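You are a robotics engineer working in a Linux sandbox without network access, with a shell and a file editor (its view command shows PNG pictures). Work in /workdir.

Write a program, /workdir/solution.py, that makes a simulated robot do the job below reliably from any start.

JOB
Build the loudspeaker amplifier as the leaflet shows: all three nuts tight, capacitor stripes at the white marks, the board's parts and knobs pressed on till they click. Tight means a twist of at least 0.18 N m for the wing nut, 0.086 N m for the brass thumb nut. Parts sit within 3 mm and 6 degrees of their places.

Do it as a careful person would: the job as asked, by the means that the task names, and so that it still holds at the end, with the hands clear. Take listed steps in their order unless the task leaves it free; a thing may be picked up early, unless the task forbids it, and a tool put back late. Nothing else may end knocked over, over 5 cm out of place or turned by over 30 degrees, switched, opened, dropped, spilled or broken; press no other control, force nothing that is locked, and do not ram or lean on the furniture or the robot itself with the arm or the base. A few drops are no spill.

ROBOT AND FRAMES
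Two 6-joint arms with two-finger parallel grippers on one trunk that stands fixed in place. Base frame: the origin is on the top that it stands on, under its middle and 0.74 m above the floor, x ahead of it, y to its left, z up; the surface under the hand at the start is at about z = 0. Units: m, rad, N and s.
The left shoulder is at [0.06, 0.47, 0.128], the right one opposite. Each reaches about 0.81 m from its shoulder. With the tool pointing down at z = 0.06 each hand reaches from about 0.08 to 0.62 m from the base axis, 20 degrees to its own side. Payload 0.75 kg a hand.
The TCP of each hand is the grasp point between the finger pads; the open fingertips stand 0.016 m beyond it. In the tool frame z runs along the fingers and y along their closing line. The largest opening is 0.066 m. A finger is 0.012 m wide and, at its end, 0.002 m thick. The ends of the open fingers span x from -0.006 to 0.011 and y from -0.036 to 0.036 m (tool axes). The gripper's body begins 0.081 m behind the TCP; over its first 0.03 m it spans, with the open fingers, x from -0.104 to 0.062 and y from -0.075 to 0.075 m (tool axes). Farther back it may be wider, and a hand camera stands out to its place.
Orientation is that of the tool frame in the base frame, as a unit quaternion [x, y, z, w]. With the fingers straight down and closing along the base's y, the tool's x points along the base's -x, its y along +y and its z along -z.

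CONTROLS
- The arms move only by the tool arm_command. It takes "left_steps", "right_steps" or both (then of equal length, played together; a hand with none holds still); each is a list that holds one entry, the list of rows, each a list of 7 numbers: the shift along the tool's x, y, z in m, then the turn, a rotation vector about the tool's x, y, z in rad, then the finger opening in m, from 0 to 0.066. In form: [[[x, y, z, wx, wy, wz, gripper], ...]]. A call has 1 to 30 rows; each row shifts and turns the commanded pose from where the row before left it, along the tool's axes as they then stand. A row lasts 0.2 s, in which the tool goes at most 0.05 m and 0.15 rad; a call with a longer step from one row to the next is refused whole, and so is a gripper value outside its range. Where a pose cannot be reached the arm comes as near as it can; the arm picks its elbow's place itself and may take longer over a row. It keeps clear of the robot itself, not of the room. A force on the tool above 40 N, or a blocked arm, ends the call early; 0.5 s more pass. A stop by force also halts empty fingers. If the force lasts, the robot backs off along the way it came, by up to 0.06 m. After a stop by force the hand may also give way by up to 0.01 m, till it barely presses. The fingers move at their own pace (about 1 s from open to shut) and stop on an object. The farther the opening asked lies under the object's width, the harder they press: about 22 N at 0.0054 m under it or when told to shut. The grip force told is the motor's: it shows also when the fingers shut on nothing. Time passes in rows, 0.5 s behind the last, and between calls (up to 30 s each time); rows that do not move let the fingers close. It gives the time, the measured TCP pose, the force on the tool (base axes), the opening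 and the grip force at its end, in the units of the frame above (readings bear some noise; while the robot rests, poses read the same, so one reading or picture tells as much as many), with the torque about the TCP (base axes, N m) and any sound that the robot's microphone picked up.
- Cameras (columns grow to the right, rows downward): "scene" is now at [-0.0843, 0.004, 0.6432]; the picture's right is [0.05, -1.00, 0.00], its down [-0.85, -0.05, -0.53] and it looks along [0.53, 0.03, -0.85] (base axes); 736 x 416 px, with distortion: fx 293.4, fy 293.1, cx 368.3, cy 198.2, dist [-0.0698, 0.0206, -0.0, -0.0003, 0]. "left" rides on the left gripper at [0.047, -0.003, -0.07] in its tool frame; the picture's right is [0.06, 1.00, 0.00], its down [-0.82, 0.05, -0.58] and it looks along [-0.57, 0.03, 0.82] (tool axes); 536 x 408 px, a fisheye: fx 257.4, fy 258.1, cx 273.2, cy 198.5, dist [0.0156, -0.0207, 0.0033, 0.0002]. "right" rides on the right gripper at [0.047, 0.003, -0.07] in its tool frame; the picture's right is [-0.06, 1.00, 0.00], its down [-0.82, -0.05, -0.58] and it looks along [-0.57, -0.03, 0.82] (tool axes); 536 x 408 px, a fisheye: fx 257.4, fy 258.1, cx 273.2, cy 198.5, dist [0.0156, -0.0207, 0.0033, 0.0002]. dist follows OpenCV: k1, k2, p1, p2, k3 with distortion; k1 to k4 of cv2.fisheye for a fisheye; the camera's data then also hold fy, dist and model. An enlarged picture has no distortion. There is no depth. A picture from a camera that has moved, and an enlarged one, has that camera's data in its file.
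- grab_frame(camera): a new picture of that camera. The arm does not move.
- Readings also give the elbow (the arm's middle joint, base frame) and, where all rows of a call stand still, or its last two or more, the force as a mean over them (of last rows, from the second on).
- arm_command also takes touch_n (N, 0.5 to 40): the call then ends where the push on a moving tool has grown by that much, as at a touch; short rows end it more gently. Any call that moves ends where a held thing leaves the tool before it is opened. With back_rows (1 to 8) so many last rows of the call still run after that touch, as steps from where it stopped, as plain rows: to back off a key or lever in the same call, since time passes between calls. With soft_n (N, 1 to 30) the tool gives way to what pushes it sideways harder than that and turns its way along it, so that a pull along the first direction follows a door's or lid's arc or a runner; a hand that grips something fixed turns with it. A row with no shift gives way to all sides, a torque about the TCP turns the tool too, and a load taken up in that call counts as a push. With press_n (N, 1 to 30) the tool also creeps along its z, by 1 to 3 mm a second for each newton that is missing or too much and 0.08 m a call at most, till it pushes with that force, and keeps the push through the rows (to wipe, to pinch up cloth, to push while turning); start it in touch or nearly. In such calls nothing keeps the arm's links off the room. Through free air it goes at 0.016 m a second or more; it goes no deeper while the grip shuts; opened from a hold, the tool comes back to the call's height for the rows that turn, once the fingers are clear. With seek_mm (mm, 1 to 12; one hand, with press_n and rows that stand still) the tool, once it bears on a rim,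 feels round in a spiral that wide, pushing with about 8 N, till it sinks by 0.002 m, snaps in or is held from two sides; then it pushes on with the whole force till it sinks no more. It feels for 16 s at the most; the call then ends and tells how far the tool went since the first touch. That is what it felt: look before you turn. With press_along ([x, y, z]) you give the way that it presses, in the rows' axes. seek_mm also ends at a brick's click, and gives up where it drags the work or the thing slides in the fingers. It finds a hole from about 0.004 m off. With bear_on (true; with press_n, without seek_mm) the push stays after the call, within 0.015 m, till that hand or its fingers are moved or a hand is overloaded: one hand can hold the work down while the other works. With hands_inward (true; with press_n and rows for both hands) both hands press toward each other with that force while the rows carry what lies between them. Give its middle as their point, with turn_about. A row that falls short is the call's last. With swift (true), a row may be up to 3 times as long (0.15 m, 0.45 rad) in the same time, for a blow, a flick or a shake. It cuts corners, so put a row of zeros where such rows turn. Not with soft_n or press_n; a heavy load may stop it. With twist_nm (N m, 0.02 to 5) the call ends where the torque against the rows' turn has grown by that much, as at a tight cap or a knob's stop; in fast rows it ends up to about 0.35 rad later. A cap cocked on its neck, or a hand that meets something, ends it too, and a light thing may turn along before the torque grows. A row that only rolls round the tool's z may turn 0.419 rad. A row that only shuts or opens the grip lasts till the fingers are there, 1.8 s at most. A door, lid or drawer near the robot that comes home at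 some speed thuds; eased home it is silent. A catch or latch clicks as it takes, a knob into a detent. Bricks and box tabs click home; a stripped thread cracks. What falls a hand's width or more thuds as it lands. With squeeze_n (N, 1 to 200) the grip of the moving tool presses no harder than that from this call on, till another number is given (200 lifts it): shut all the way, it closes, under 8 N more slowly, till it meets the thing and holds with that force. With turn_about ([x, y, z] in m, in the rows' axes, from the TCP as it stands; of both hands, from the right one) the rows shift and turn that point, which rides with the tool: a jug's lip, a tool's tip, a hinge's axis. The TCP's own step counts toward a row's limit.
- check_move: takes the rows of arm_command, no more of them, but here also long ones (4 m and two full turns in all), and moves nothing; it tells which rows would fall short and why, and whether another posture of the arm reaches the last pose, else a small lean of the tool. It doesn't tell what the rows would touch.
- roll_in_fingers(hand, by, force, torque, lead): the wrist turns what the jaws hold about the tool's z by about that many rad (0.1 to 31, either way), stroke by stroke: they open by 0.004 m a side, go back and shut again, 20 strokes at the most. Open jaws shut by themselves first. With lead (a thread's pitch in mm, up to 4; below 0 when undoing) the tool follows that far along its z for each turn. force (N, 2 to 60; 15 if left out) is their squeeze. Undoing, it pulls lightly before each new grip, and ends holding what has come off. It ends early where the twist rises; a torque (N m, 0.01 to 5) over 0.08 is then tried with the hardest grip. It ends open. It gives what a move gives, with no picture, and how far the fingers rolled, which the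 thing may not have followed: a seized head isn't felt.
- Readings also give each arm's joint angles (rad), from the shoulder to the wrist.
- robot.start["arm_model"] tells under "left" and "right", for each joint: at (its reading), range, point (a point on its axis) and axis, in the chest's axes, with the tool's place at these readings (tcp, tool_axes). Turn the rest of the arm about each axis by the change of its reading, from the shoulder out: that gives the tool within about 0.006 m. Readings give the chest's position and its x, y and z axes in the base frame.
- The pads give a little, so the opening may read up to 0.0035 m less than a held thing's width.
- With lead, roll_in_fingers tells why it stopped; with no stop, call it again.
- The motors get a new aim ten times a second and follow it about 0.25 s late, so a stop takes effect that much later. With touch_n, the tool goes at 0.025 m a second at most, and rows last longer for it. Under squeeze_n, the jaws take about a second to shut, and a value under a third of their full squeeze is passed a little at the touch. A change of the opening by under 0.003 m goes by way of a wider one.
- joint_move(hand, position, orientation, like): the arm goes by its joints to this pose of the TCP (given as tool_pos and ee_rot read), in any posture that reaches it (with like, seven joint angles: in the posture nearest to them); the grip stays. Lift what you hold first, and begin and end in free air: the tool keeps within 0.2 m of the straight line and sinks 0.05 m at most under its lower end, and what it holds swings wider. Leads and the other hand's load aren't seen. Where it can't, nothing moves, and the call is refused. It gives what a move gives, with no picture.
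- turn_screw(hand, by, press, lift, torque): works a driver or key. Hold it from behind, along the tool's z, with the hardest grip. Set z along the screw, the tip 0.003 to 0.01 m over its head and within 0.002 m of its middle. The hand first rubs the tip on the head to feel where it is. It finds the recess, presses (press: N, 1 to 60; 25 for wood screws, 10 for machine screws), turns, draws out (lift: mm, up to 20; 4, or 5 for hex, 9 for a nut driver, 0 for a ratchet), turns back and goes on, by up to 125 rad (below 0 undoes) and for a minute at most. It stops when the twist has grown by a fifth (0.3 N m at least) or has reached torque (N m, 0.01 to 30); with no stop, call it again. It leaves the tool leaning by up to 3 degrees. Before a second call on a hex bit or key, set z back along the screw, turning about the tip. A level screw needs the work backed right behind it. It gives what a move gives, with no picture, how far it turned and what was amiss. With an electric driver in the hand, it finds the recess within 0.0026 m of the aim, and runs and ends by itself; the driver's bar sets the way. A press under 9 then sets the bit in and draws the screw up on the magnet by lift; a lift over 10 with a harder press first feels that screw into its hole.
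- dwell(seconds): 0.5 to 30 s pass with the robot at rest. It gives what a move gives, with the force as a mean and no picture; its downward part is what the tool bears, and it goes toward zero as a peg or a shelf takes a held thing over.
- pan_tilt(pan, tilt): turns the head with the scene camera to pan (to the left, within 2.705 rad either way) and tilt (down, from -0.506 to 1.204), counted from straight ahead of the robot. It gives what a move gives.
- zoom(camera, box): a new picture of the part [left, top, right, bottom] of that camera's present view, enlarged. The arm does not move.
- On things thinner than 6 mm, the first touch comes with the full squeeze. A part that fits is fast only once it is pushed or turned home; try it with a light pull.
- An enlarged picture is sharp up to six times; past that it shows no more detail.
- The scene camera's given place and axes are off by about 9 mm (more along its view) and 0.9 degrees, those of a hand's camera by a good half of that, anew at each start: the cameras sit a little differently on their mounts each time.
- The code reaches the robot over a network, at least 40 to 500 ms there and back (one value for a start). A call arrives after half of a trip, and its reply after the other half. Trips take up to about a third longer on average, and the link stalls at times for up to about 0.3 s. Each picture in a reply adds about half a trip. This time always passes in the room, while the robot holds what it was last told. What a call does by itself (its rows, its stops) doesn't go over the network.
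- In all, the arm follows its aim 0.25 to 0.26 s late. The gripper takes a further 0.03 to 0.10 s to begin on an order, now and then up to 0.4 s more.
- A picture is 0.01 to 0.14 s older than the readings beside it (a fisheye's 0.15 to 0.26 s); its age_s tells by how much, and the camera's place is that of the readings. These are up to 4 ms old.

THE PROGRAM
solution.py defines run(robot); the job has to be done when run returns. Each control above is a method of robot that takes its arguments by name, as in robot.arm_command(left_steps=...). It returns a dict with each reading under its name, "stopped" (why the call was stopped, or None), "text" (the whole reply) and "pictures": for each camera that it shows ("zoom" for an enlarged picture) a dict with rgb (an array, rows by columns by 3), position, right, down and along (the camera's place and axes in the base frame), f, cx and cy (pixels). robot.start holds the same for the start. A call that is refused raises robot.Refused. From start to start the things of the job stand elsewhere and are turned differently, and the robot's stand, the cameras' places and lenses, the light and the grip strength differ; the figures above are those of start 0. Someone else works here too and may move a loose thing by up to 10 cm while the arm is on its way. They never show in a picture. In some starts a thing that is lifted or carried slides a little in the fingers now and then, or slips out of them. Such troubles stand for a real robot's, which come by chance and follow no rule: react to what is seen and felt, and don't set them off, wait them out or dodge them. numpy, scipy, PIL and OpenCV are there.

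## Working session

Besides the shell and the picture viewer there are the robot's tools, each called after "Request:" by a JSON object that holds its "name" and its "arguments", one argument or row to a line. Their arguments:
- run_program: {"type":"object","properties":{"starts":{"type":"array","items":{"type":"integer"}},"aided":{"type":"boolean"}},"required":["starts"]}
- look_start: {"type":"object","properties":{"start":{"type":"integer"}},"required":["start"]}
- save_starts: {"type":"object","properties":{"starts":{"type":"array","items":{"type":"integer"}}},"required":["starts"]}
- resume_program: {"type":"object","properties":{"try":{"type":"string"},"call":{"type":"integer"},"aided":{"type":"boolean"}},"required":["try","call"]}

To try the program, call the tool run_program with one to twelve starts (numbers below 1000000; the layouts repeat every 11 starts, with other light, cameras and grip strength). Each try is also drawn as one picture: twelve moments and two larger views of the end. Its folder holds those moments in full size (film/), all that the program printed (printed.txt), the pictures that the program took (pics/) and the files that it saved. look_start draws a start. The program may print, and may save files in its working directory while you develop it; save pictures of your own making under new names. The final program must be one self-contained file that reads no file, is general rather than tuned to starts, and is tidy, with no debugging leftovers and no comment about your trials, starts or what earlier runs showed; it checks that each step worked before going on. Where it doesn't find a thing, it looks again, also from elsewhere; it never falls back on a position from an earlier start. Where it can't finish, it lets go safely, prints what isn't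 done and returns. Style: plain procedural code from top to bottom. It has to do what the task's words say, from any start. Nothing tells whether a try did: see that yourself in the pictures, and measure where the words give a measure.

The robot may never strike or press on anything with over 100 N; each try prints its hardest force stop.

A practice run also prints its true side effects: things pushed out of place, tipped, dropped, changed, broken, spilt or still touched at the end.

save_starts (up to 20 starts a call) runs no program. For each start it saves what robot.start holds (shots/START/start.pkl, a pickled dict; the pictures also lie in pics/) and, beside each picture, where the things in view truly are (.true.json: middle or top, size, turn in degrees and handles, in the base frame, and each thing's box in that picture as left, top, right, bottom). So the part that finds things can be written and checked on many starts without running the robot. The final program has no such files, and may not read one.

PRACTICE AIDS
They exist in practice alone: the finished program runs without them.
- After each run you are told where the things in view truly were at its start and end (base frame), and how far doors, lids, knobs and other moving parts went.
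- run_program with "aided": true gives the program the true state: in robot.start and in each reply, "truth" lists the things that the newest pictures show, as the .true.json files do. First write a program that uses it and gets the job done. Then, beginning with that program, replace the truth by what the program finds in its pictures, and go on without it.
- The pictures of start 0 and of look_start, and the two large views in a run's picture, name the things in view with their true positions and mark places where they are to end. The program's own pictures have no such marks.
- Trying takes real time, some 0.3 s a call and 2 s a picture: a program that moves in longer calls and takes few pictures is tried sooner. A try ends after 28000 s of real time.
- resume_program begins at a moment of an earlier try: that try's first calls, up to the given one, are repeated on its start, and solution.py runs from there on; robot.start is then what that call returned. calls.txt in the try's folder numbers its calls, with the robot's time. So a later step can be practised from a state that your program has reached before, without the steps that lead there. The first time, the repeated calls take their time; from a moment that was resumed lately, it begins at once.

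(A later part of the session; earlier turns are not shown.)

Request:
{"name": "run_program", "arguments": {
  "starts": [121,122,123,124,125,126,127,128,129,130,131]
}}

```text
start 121: the program ran to its end; ended at 1159 s after 732 calls; force stops 7, the hardest at 40 N; side effects: am nut1 is still touched; picture: runs/022_start121/film.png
truly, at the start (base frame, m): amplifier chassis middle [0.375, -0.003, 0.028], turned -1.0 degrees; rubber pad middle [0.374, 0.428, 0.022], turned -67.0 degrees; ring transformer middle [0.454, 0.132, 0.015], turned 179.0 degrees; clamp disc middle [0.412, 0.34, 0.022], turned -67.0 degrees; green amplifier board middle [0.224, 0.225, 0.024], turned -133.0 degrees; white spacer middle [0.391, 0.108, 0.006], turned -73.0 degrees; white spacer middle [0.367, -0.101, 0.006], turned 85.0 degrees; white spacer middle [0.398, -0.182, 0.02], turned -150.0 degrees; white spacer middle [0.53, -0.193, 0.006], turned 69.0 degrees; wing nut middle [0.275, -0.247, 0.023], turned -90.0 degrees; brass thumb nut middle [0.278, -0.121, 0.021], turned -94.0 degrees; blue filter capacitor middle [0.465, -0.152, 0.011], turned 89.0 degrees; brass thumb nut middle [0.275, -0.195, 0.021], turned -90.0 degrees; blue filter capacitor middle [0.493, -0.21, 0.018], turned -150.0 degrees; black heat sink middle [0.163, -0.329, 0.007], turned -100.0 degrees; red tone card middle [0.365, -0.156, 0.025], turned -90.0 degrees
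truly, at the end (base frame, m): amplifier chassis middle [0.357, 0.034, 0.028], turned 17.0 degrees; rubber pad middle [0.272, 0.008, 0.009], turned -95.0 degrees; ring transformer middle [0.271, 0.007, 0.026], turned 178.0 degrees; clamp disc middle [0.271, 0.008, 0.042], turned -117.0 degrees; green amplifier board middle [0.404, 0.048, 0.031], turned 17.0 degrees; white spacer middle [0.328, 0.073, 0.014], turned -90.0 degrees; white spacer middle [0.481, 0.023, 0.014], turned 176.0 degrees; white spacer middle [0.355, -0.015, 0.014], turned -101.0 degrees; white spacer middle [0.455, 0.112, 0.014], turned -27.0 degrees; wing nut middle [0.271, 0.008, 0.052], turned -14.0 degrees; brass thumb nut middle [0.355, -0.015, 0.029], turned -1.0 degrees; blue filter capacitor middle [0.465, -0.152, 0.011], turned 89.0 degrees; brass thumb nut middle [0.455, 0.111, 0.033], turned 124.0 degrees; blue filter capacitor middle [0.493, -0.21, 0.018], turned -150.0 degrees; black heat sink middle [0.163, -0.329, 0.007], turned -100.0 degrees; red tone card middle [0.372, -0.156, 0.025], turned -90.0 degrees
Stopped: stopped in row 3 (left hand): the force on the tool passed its limit at 40 N (the readings are from after the stop); the commanded pose is now the measured one
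The hands could not be parked: stopped in row 3 (left hand): the force on the tool passed its limit at 40 N (the readings are from after the stop); the commanded pose is now the measured one
Not done: thumb nut, capacitor, sink, card, fuse, red knob, black knob

start 122: the program ran to its end; ended at 1856 s after 943 calls; force stops 0; side effects: none; picture: runs/022_start122/film.png
truly, at the start (base frame, m): amplifier chassis middle [0.202, 0.058, 0.028], turned -90.0 degrees; rubber pad middle [0.442, 0.38, 0.022], turned -102.0 degrees; ring transformer middle [0.343, 0.262, 0.023], turned -5.0 degrees; clamp disc middle [0.422, 0.286, 0.022], turned -102.0 degrees; green amplifier board middle [0.263, 0.37, 0.029], turned -102.0 degrees; white spacer middle [0.14, -0.149, 0.006], turned 107.0 degrees; white spacer middle [0.149, -0.179, 0.006], turned 82.0 degrees; white spacer middle [0.401, -0.352, 0.006], turned 174.0 degrees; white spacer middle [0.374, 0.051, 0.006], turned -20.0 degrees; wing nut middle [0.25, -0.236, 0.023], turned -67.0 degrees; brass thumb nut middle [0.085, 0.0, 0.007], turned 147.0 degrees; blue filter capacitor middle [0.368, -0.037, 0.018], turned 150.0 degrees; brass thumb nut middle [0.292, -0.19, 0.021], turned -92.0 degrees; blue filter capacitor middle [0.427, -0.194, 0.026], turned -92.0 degrees; black heat sink middle [0.071, -0.24, 0.007], turned 126.0 degrees; red tone card middle [0.383, -0.153, 0.025], turned -92.0 degrees
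truly, at the end (base frame, m): amplifier chassis middle [0.201, 0.063, 0.028], turned -89.0 degrees; rubber pad middle [0.199, 0.152, 0.009], turned -148.0 degrees; ring transformer middle [0.2, 0.152, 0.026], turned -36.0 degrees; clamp disc middle [0.2, 0.152, 0.042], turned -162.0 degrees; green amplifier board middle [0.202, 0.013, 0.031], turned -89.0 degrees; white spacer middle [0.249, -0.053, 0.014], turned 73.0 degrees; white spacer middle [0.157, -0.055, 0.014], turned -121.0 degrees; white spacer middle [0.246, 0.08, 0.014], turned -46.0 degrees; wing nut middle [0.199, 0.153, 0.052], turned 19.0 degrees; brass thumb nut middle [0.249, -0.052, 0.029], turned -126.0 degrees; blue filter capacitor middle [0.203, 0.057, 0.034], turned -89.0 degrees; brass thumb nut middle [0.155, 0.078, 0.029], turned 29.0 degrees; blue filter capacitor middle [0.232, 0.057, 0.035], turned -89.0 degrees; black heat sink middle [0.245, 0.001, 0.035], turned -89.0 degrees; red tone card middle [0.209, -0.031, 0.043], turned -90.0 degrees; orange blade fuse middle [0.168, 0.044, 0.034], turned 91.0 degrees
The amplifier is built.

start 123: the program ran to its end; ended at 1833 s after 1126 calls; force stops 0; side effects: none; picture: runs/022_start123/film.png
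truly, at the start (base frame, m): amplifier chassis middle [0.301, -0.002, 0.028], turned 1.0 degrees; rubber pad middle [0.336, 0.305, 0.022], turned -101.0 degrees; ring transformer middle [0.552, 0.369, 0.015], turned 33.0 degrees; clamp disc middle [0.319, 0.21, 0.022], turned -101.0 degrees; green amplifier board middle [0.035, 0.245, 0.021], turned 42.0 degrees; white spacer middle [0.476, 0.131, 0.006], turned 47.0 degrees; white spacer middle [0.188, -0.331, 0.006], turned 179.0 degrees; white spacer middle [0.428, -0.161, 0.006], turned -103.0 degrees; white spacer middle [0.158, -0.213, 0.006], turned -32.0 degrees; wing nut middle [0.263, -0.263, 0.023], turned 69.0 degrees; brass thumb nut middle [0.239, -0.129, 0.021], turned 30.0 degrees; blue filter capacitor middle [0.475, -0.065, 0.018], turned -94.0 degrees; brass thumb nut middle [0.258, -0.19, 0.021], turned -88.0 degrees; blue filter capacitor middle [0.466, -0.22, 0.018], turned -43.0 degrees; black heat sink middle [0.351, -0.329, 0.007], turned 72.0 degrees; red tone card middle [0.346, -0.147, 0.025], turned -88.0 degrees
truly, at the end (base frame, m): amplifier chassis middle [0.301, -0.002, 0.028], turned -1.0 degrees; rubber pad middle [0.346, 0.198, 0.013], turned -127.0 degrees; ring transformer middle [0.211, 0.0, 0.023], turned -42.0 degrees; clamp disc middle [0.211, -0.001, 0.039], turned -150.0 degrees; green amplifier board middle [0.351, -0.002, 0.031], turned -1.0 degrees; white spacer middle [0.286, 0.044, 0.014], turned 33.0 degrees; white spacer middle [0.417, 0.043, 0.014], turned 60.0 degrees; white spacer middle [0.284, -0.048, 0.014], turned -52.0 degrees; wing nut middle [0.211, -0.001, 0.049], turned 173.0 degrees; brass thumb nut middle [0.417, 0.043, 0.029], turned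 49.0 degrees; blue filter capacitor middle [0.308, 0.028, 0.035], turned -1.0 degrees; brass thumb nut middle [0.284, -0.047, 0.029], turned 6.0 degrees; blue filter capacitor middle [0.307, -0.001, 0.034], turned -1.0 degrees; black heat sink middle [0.364, 0.04, 0.035], turned 179.0 degrees; red tone card middle [0.396, 0.003, 0.042], turned 179.0 degrees; orange blade fuse middle [0.319, -0.036, 0.035], turned 179.0 degrees
Not done: pad

start 124: the program ran to its end; ended at 1666 s after 880 calls; force stops 0; side effects: none; picture: runs/022_start124/film.png
truly, at the start (base frame, m): amplifier chassis middle [0.305, 0.057, 0.028], turned -85.0 degrees; rubber pad middle [0.443, 0.358, 0.022], turned -90.0 degrees; ring transformer middle [0.585, 0.399, 0.015], turned 93.0 degrees; clamp disc middle [0.443, 0.262, 0.022], turned -90.0 degrees; green amplifier board middle [0.226, 0.304, 0.03], turned -107.0 degrees; white spacer middle [0.469, 0.025, 0.006], turned -175.0 degrees; white spacer middle [0.421, -0.031, 0.006], turned -16.0 degrees; white spacer middle [0.514, -0.327, 0.006], turned -118.0 degrees; white spacer middle [0.181, -0.047, 0.006], turned 84.0 degrees; wing nut middle [0.18, -0.274, 0.009], turned -180.0 degrees; brass thumb nut middle [0.093, -0.046, 0.007], turned -11.0 degrees; blue filter capacitor middle [0.41, -0.143, 0.026], turned -90.0 degrees; brass thumb nut middle [0.275, -0.184, 0.021], turned -22.0 degrees; blue filter capacitor middle [0.41, -0.195, 0.026], turned -90.0 degrees; black heat sink middle [0.123, -0.144, 0.007], turned 105.0 degrees; red tone card middle [0.365, -0.156, 0.025], turned -90.0 degrees
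truly, at the end (base frame, m): amplifier chassis middle [0.298, 0.058, 0.028], turned -87.0 degrees; rubber pad middle [0.293, 0.147, 0.009], turned -132.0 degrees; ring transformer middle [0.292, 0.148, 0.026], turned 37.0 degrees; clamp disc middle [0.292, 0.147, 0.042], turned -150.0 degrees; green amplifier board middle [0.3, 0.008, 0.031], turned -87.0 degrees; white spacer middle [0.343, 0.076, 0.014], turned -170.0 degrees; white spacer middle [0.258, -0.061, 0.014], turned 5.0 degrees; white spacer middle [0.35, -0.055, 0.014], turned 77.0 degrees; wing nut middle [0.293, 0.147, 0.052], turned 30.0 degrees; brass thumb nut middle [0.251, 0.071, 0.029], turned -17.0 degrees; blue filter capacitor middle [0.299, 0.052, 0.034], turned -87.0 degrees; brass thumb nut middle [0.35, -0.056, 0.029], turned 57.0 degrees; blue filter capacitor middle [0.327, 0.054, 0.035], turned -87.0 degrees; black heat sink middle [0.343, -0.001, 0.035], turned 93.0 degrees; red tone card middle [0.308, -0.035, 0.042], turned -87.0 degrees; orange blade fuse middle [0.264, 0.039, 0.034], turned 93.0 degrees
The amplifier is built.

start 125: the program ran to its end; ended at 2418 s after 1107 calls; force stops 0; side effects: none; picture: runs/022_start125/film.png
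truly, at the start (base frame, m): amplifier chassis middle [0.291, 0.113, 0.028], turned -3.0 degrees; rubber pad middle [0.389, 0.364, 0.022], turned -88.0 degrees; ring transformer middle [0.321, 0.313, 0.023], turned -88.0 degrees; clamp disc middle [0.393, 0.268, 0.022], turned -88.0 degrees; green amplifier board middle [0.106, 0.276, 0.021], turned 4.0 degrees; white spacer middle [0.529, -0.141, 0.006], turned 31.0 degrees; white spacer middle [0.328, -0.273, 0.006], turned 37.0 degrees; white spacer middle [0.073, 0.078, 0.006], turned 83.0 degrees; white spacer middle [0.204, -0.007, 0.006], turned -67.0 degrees; wing nut middle [0.303, -0.205, 0.023], turned 117.0 degrees; brass thumb nut middle [0.231, -0.095, 0.021], turned -81.0 degrees; blue filter capacitor middle [0.475, -0.012, 0.018], turned -6.0 degrees; brass thumb nut middle [0.285, -0.165, 0.021], turned -23.0 degrees; blue filter capacitor middle [0.469, -0.09, 0.018], turned 163.0 degrees; black heat sink middle [0.116, -0.069, 0.007], turned 68.0 degrees; red tone card middle [0.365, -0.106, 0.025], turned -90.0 degrees
truly, at the end (base frame, m): amplifier chassis middle [0.287, 0.11, 0.028], turned -6.0 degrees; rubber pad middle [0.197, 0.119, 0.009], turned -140.0 degrees; ring transformer middle [0.197, 0.119, 0.026], turned -121.0 degrees; clamp disc middle [0.198, 0.119, 0.042], turned -142.0 degrees; green amplifier board middle [0.337, 0.104, 0.031], turned -6.0 degrees; white spacer middle [0.407, 0.143, 0.014], turned -114.0 degrees; white spacer middle [0.397, 0.052, 0.014], turned 24.0 degrees; white spacer middle [0.266, 0.065, 0.014], turned -49.0 degrees; wing nut middle [0.197, 0.119, 0.052], turned 176.0 degrees; brass thumb nut middle [0.266, 0.066, 0.029], turned 47.0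 degrees; blue filter capacitor middle [0.293, 0.11, 0.035], turned -6.0 degrees; brass thumb nut middle [0.407, 0.143, 0.029], turned 34.0 degrees; blue filter capacitor middle [0.296, 0.139, 0.035], turned -6.0 degrees; black heat sink middle [0.353, 0.145, 0.035], turned 174.0 degrees; red tone card middle [0.382, 0.106, 0.044], turned 175.0 degrees; orange blade fuse middle [0.302, 0.074, 0.034], turned 174.0 degrees
The amplifier is built.

start 126: the program ran to its end; ended at 2358 s after 1361 calls; force stops 0; side effects: none; picture: runs/022_start126/film.png
truly, at the start (base frame, m): amplifier chassis middle [0.289, 0.029, 0.028], turned 176.0 degrees; rubber pad middle [0.443, 0.356, 0.022], turned -90.0 degrees; ring transformer middle [0.562, 0.359, 0.015], turned -58.0 degrees; clamp disc middle [0.443, 0.26, 0.022], turned -90.0 degrees; green amplifier board middle [0.198, 0.218, 0.022], turned 53.0 degrees; white spacer middle [0.341, -0.191, 0.02], turned 120.0 degrees; white spacer middle [0.128, -0.299, 0.006], turned 126.0 degrees; white spacer middle [0.032, -0.102, 0.006], turned -148.0 degrees; white spacer middle [0.411, -0.193, 0.02], turned -44.0 degrees; wing nut middle [0.251, -0.286, 0.009], turned 64.0 degrees; brass thumb nut middle [0.265, -0.134, 0.021], turned -92.0 degrees; blue filter capacitor middle [0.4, -0.139, 0.026], turned -92.0 degrees; brass thumb nut middle [0.263, -0.186, 0.021], turned -92.0 degrees; blue filter capacitor middle [0.488, -0.058, 0.018], turned -70.0 degrees; black heat sink middle [0.416, -0.3, 0.007], turned 166.0 degrees; red tone card middle [0.354, -0.151, 0.025], turned -92.0 degrees
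truly, at the end (base frame, m): amplifier chassis middle [0.289, 0.029, 0.028], turned 178.0 degrees; rubber pad middle [0.379, 0.024, 0.009], turned -124.0 degrees; ring transformer middle [0.378, 0.026, 0.026], turned -90.0 degrees; clamp disc middle [0.413, -0.012, 0.01], turned -98.0 degrees; green amplifier board middle [0.239, 0.03, 0.031], turned 178.0 degrees; white spacer middle [0.171, -0.013, 0.014], turned 151.0 degrees; white spacer middle [0.303, -0.018, 0.014], turned 105.0 degrees; white spacer middle [0.174, 0.079, 0.014], turned -47.0 degrees; wing nut middle [0.379, 0.025, 0.049], turned -55.0 degrees; brass thumb nut middle [0.171, -0.012, 0.029], turned 15.0 degrees; blue filter capacitor middle [0.282, -0.002, 0.035], turned 178.0 degrees; brass thumb nut middle [0.307, 0.074, 0.029], turned -83.0 degrees; blue filter capacitor middle [0.283, 0.027, 0.035], turned 178.0 degrees; black heat sink middle [0.225, -0.011, 0.035], turned 177.0 degrees; red tone card middle [0.195, 0.026, 0.043], turned -3.0 degrees; orange blade fuse middle [0.273, 0.063, 0.034], turned -2.0 degrees
Not done: disc

start 127: the program ran to its end; ended at 1823 s after 950 calls; force stops 0; side effects: none; picture: runs/022_start127/film.png
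truly, at the start (base frame, m): amplifier chassis middle [0.259, 0.022, 0.028], turned 3.0 degrees; rubber pad middle [0.416, 0.341, 0.022], turned -94.0 degrees; ring transformer middle [0.332, 0.361, 0.023], turned 167.0 degrees; clamp disc middle [0.409, 0.245, 0.022], turned -94.0 degrees; green amplifier board middle [0.199, 0.269, 0.029], turned 179.0 degrees; white spacer middle [0.145, 0.18, 0.006], turned 132.0 degrees; white spacer middle [0.19, -0.249, 0.006], turned -79.0 degrees; white spacer middle [0.127, -0.08, 0.006], turned -127.0 degrees; white spacer middle [0.16, -0.088, 0.006], turned -107.0 degrees; wing nut middle [0.249, -0.302, 0.009], turned -42.0 degrees; brass thumb nut middle [0.232, -0.125, 0.021], turned -172.0 degrees; blue filter capacitor middle [0.461, -0.119, 0.018], turned 13.0 degrees; brass thumb nut middle [0.275, -0.195, 0.021], turned -90.0 degrees; blue filter capacitor middle [0.486, -0.166, 0.018], turned -34.0 degrees; black heat sink middle [0.448, -0.03, 0.007], turned -141.0 degrees; red tone card middle [0.365, -0.156, 0.025], turned -90.0 degrees
truly, at the end (base frame, m): amplifier chassis middle [0.256, 0.02, 0.028], turned 3.0 degrees; rubber pad middle [0.167, 0.015, 0.009], turned -151.0 degrees; ring transformer middle [0.167, 0.015, 0.026], turned 112.0 degrees; clamp disc middle [0.166, 0.015, 0.042], turned -170.0 degrees; green amplifier board middle [0.306, 0.022, 0.031], turned 3.0 degrees; white spacer middle [0.37, 0.073, 0.014], turned -179.0 degrees; white spacer middle [0.243, -0.027, 0.014], turned -131.0 degrees; white spacer middle [0.375, -0.019, 0.014], turned -119.0 degrees; wing nut middle [0.166, 0.015, 0.052], turned -174.0 degrees; brass thumb nut middle [0.37, 0.072, 0.029], turned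 -47.0 degrees; blue filter capacitor middle [0.262, 0.021, 0.035], turned 3.0 degrees; brass thumb nut middle [0.243, -0.027, 0.029], turned 21.0 degrees; blue filter capacitor middle [0.261, 0.05, 0.035], turned 3.0 degrees; black heat sink middle [0.316, 0.065, 0.035], turned 4.0 degrees; red tone card middle [0.35, 0.03, 0.042], turned 3.0 degrees; orange blade fuse middle [0.277, -0.013, 0.035], turned -177.0 degrees
The amplifier is built.

start 128: the program ran to its end; ended at 2433 s after 1160 calls; force stops 0; side effects: none; picture: runs/022_start128/film.png
truly, at the start (base frame, m): amplifier chassis middle [0.275, 0.055, 0.028], turned -90.0 degrees; rubber pad middle [0.357, 0.417, 0.022], turned -70.0 degrees; ring transformer middle [0.438, 0.08, 0.015], turned 155.0 degrees; clamp disc middle [0.39, 0.326, 0.022], turned -70.0 degrees; green amplifier board middle [0.198, 0.29, 0.029], turned -87.0 degrees; white spacer middle [0.321, -0.196, 0.02], turned 130.0 degrees; white spacer middle [0.549, -0.235, 0.006], turned -129.0 degrees; white spacer middle [0.475, -0.263, 0.006], turned 145.0 degrees; wing nut middle [0.243, -0.297, 0.009], turned 77.0 degrees; brass thumb nut middle [0.125, -0.071, 0.007], turned -115.0 degrees; blue filter capacitor middle [0.432, -0.082, 0.011], turned -3.0 degrees; brass thumb nut middle [0.241, -0.187, 0.021], turned 163.0 degrees; blue filter capacitor middle [0.462, -0.194, 0.011], turned 89.0 degrees; black heat sink middle [0.085, -0.17, 0.007], turned -3.0 degrees; red tone card middle [0.365, -0.156, 0.025], turned -90.0 degrees; orange blade fuse middle [0.376, -0.026, 0.003], turned -85.0 degrees
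truly, at the end (base frame, m): amplifier chassis middle [0.272, 0.056, 0.028], turned -91.0 degrees; rubber pad middle [0.274, 0.145, 0.009], turned -99.0 degrees; ring transformer middle [0.274, 0.145, 0.026], turned 139.0 degrees; clamp disc middle [0.274, 0.146, 0.042], turned -136.0 degrees; green amplifier board middle [0.272, 0.005, 0.031], turned -91.0 degrees; white spacer middle [0.224, -0.059, 0.014], turned 132.0 degrees; white spacer middle [0.316, -0.061, 0.014], turned 48.0 degrees; wing nut middle [0.274, 0.146, 0.052], turned -163.0 degrees; brass thumb nut middle [0.227, 0.072, 0.029], turned -13.0 degrees; blue filter capacitor middle [0.274, 0.049, 0.035], turned -91.0 degrees; brass thumb nut middle [0.316, -0.061, 0.029], turned -153.0 degrees; blue filter capacitor middle [0.303, 0.048, 0.035], turned -91.0 degrees; black heat sink middle [0.314, -0.008, 0.035], turned 89.0 degrees; red tone card middle [0.277, -0.039, 0.043], turned -91.0 degrees; orange blade fuse middle [0.239, 0.038, 0.035], turned -91.0 degrees; red knob middle [0.234, 0.007, 0.039], turned -62.0 degrees
The amplifier is built.

start 129: the program ran to its end; ended at 1743 s after 1080 calls; force stops 0; side effects: none; picture: runs/022_start129/film.png
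truly, at the start (base frame, m): amplifier chassis middle [0.28, 0.08, 0.028], turned 178.0 degrees; rubber pad middle [0.44, 0.335, 0.022], turned -92.0 degrees; ring transformer middle [0.409, 0.48, 0.015], turned 148.0 degrees; clamp disc middle [0.437, 0.239, 0.022], turned -92.0 degrees; green amplifier board middle [0.161, 0.309, 0.021], turned 52.0 degrees; white spacer middle [0.396, -0.141, 0.02], turned -76.0 degrees; white spacer middle [0.326, -0.233, 0.02], turned 19.0 degrees; white spacer middle [0.207, -0.306, 0.006], turned -156.0 degrees; white spacer middle [0.064, -0.244, 0.006], turned 103.0 degrees; wing nut middle [0.275, -0.247, 0.023], turned -90.0 degrees; brass thumb nut middle [0.228, -0.169, 0.021], turned 85.0 degrees; blue filter capacitor middle [0.458, -0.054, 0.018], turned 13.0 degrees; brass thumb nut middle [0.275, -0.195, 0.021], turned -90.0 degrees; blue filter capacitor middle [0.474, -0.195, 0.011], turned 91.0 degrees; black heat sink middle [0.117, -0.198, 0.007], turned -116.0 degrees; red tone card middle [0.365, -0.156, 0.025], turned -90.0 degrees
truly, at the end (base frame, m): amplifier chassis middle [0.279, 0.081, 0.028], turned 179.0 degrees; rubber pad middle [0.369, 0.079, 0.009], turned -121.0 degrees; ring transformer middle [0.369, 0.079, 0.026], turned 146.0 degrees; clamp disc middle [0.37, 0.08, 0.042], turned -143.0 degrees; green amplifier board middle [0.229, 0.081, 0.031], turned 179.0 degrees; white spacer middle [0.296, 0.126, 0.014], turned -134.0 degrees; white spacer middle [0.162, 0.037, 0.014], turned 52.0 degrees; white spacer middle [0.294, 0.035, 0.014], turned 77.0 degrees; wing nut middle [0.369, 0.08, 0.052], turned 24.0 degrees; brass thumb nut middle [0.162, 0.037, 0.029], turned -151.0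 degrees; blue filter capacitor middle [0.273, 0.051, 0.035], turned 179.0 degrees; brass thumb nut middle [0.296, 0.127, 0.029], turned -51.0 degrees; blue filter capacitor middle [0.273, 0.08, 0.035], turned 179.0 degrees; black heat sink middle [0.217, 0.04, 0.035], turned 179.0 degrees; red tone card middle [0.185, 0.076, 0.042], turned -1.0 degrees; orange blade fuse middle [0.262, 0.115, 0.034], turned 179.0 degrees
The amplifier is built.

start 130: the program ran to its end; ended at 338 s after 168 calls; force stops 6, the hardest at 40 N; side effects: none; picture: runs/022_start130/film.png
truly, at the start (base frame, m): amplifier chassis middle [0.288, 0.147, 0.028], turned -91.0 degrees; rubber pad middle [0.416, 0.519, 0.022], turned -82.0 degrees; ring transformer middle [0.608, 0.489, 0.015], turned -31.0 degrees; clamp disc middle [0.429, 0.424, 0.022], turned -82.0 degrees; green amplifier board middle [0.251, 0.449, 0.029], turned -82.0 degrees; white spacer middle [0.119, -0.17, 0.006], turned 27.0 degrees; white spacer middle [0.215, -0.036, 0.02], turned 89.0 degrees; white spacer middle [0.058, 0.066, 0.006], turned 73.0 degrees; white spacer middle [0.188, 0.187, 0.006], turned 55.0 degrees; wing nut middle [0.236, -0.243, 0.009], turned -150.0 degrees; brass thumb nut middle [0.234, -0.07, 0.021], turned -47.0 degrees; blue filter capacitor middle [0.41, -0.043, 0.026], turned -90.0 degrees; brass thumb nut middle [0.165, -0.099, 0.007], turned 66.0 degrees; blue filter capacitor middle [0.41, -0.095, 0.026], turned -90.0 degrees; black heat sink middle [0.446, 0.21, 0.007], turned -158.0 degrees; red tone card middle [0.365, -0.056, 0.025], turned -90.0 degrees
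truly, at the end (base frame, m): amplifier chassis middle [0.288, 0.147, 0.028], turned -91.0 degrees; rubber pad middle [0.289, 0.237, 0.01], turned -156.0 degrees; ring transformer middle [0.302, 0.127, 0.023], turned -89.0 degrees; clamp disc middle [0.429, 0.424, 0.022], turned -82.0 degrees; green amplifier board middle [0.251, 0.449, 0.029], turned -82.0 degrees; white spacer middle [0.119, -0.17, 0.006], turned 27.0 degrees; white spacer middle [0.215, -0.036, 0.02], turned 89.0 degrees; white spacer middle [0.058, 0.066, 0.006], turned 73.0 degrees; white spacer middle [0.188, 0.187, 0.006], turned 55.0 degrees; wing nut middle [0.236, -0.243, 0.009], turned -150.0 degrees; brass thumb nut middle [0.234, -0.07, 0.021], turned -47.0 degrees; blue filter capacitor middle [0.41, -0.043, 0.026], turned -90.0 degrees; brass thumb nut middle [0.165, -0.099, 0.007], turned 66.0 degrees; blue filter capacitor middle [0.41, -0.095, 0.026], turned -90.0 degrees; black heat sink middle [0.446, 0.21, 0.007], turned -158.0 degrees; red tone card middle [0.365, -0.056, 0.025], turned -90.0 degrees
Stopped: stopped in row 4 (left hand): the force on the tool passed its limit at 40 N (the readings are from after the stop); the commanded pose is now the measured one
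Not done: transformer, disc, wing nut, spacer, board, thumb nut, capacitor, sink, card, fuse, red knob, black knob

start 131: the program ran to its end; ended at 2223 s after 1312 calls; force stops 0; side effects: none; picture: runs/022_start131/film.png
truly, at the start (base frame, m): amplifier chassis middle [0.298, 0.057, 0.028], turned -74.0 degrees; rubber pad middle [0.429, 0.387, 0.022], turned -88.0 degrees; ring transformer middle [0.561, 0.357, 0.015], turned 85.0 degrees; clamp disc middle [0.432, 0.291, 0.022], turned -88.0 degrees; green amplifier board middle [0.234, 0.313, 0.029], turned 13.0 degrees; white spacer middle [0.469, 0.066, 0.006], turned 12.0 degrees; white spacer middle [0.3, -0.31, 0.006], turned 63.0 degrees; white spacer middle [0.478, -0.087, 0.006], turned -156.0 degrees; white spacer middle [0.5, -0.27, 0.006], turned 140.0 degrees; wing nut middle [0.19, -0.297, 0.009], turned 127.0 degrees; brass thumb nut middle [0.08, -0.01, 0.007], turned -119.0 degrees; blue filter capacitor middle [0.41, -0.143, 0.026], turned -90.0 degrees; brass thumb nut middle [0.212, -0.164, 0.021], turned -61.0 degrees; blue filter capacitor middle [0.41, -0.195, 0.026], turned -90.0 degrees; black heat sink middle [0.144, -0.063, 0.007], turned -6.0 degrees; red tone card middle [0.365, -0.156, 0.025], turned -90.0 degrees
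truly, at the end (base frame, m): amplifier chassis middle [0.287, 0.053, 0.028], turned -79.0 degrees; rubber pad middle [0.27, 0.141, 0.009], turned -135.0 degrees; ring transformer middle [0.271, 0.142, 0.026], turned -55.0 degrees; clamp disc middle [0.271, 0.141, 0.042], turned -139.0 degrees; green amplifier board middle [0.298, 0.004, 0.031], turned -79.0 degrees; white spacer middle [0.33, 0.078, 0.014], turned 11.0 degrees; white spacer middle [0.24, 0.061, 0.014], turned 110.0 degrees; white spacer middle [0.264, -0.069, 0.014], turned 166.0 degrees; wing nut middle [0.271, 0.142, 0.052], turned -162.0 degrees; brass thumb nut middle [0.355, -0.052, 0.029], turned 98.0 degrees; blue filter capacitor middle [0.319, 0.053, 0.034], turned -79.0 degrees; brass thumb nut middle [0.239, 0.06, 0.029], turned 43.0 degrees; blue filter capacitor middle [0.29, 0.047, 0.035], turned -79.0 degrees; black heat sink middle [0.341, 0.0, 0.035], turned 101.0 degrees; red tone card middle [0.312, -0.038, 0.043], turned -79.0 degrees; orange blade fuse middle [0.258, 0.029, 0.034], turned 101.0 degrees
The amplifier is built.
```

```bash
cd /workdir; ls; ls runs | tail -15; wc -l src/*.py
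```

```text
__pycache__
dev
mk.sh
pics
runs
shots
show_truth.py
solution.py
src
start0
021_start117
021_start118
021_start119
021_start120
022_start121
022_start122
022_start123
022_start124
022_start125
022_start126
022_start127
022_start128
022_start129
022_start130
022_start131
    79 src/a_geometry.py
    86 src/b_shapes.py
   119 src/c_parts.py
   246 src/d_vision.py
   282 src/e_survey.py
   197 src/f_arms.py
   143 src/g_clearance.py
   278 src/h_sight.py
   203 src/i_plan.py
   413 src/j_skills.py
   121 src/k_job.py
  2167 total
```

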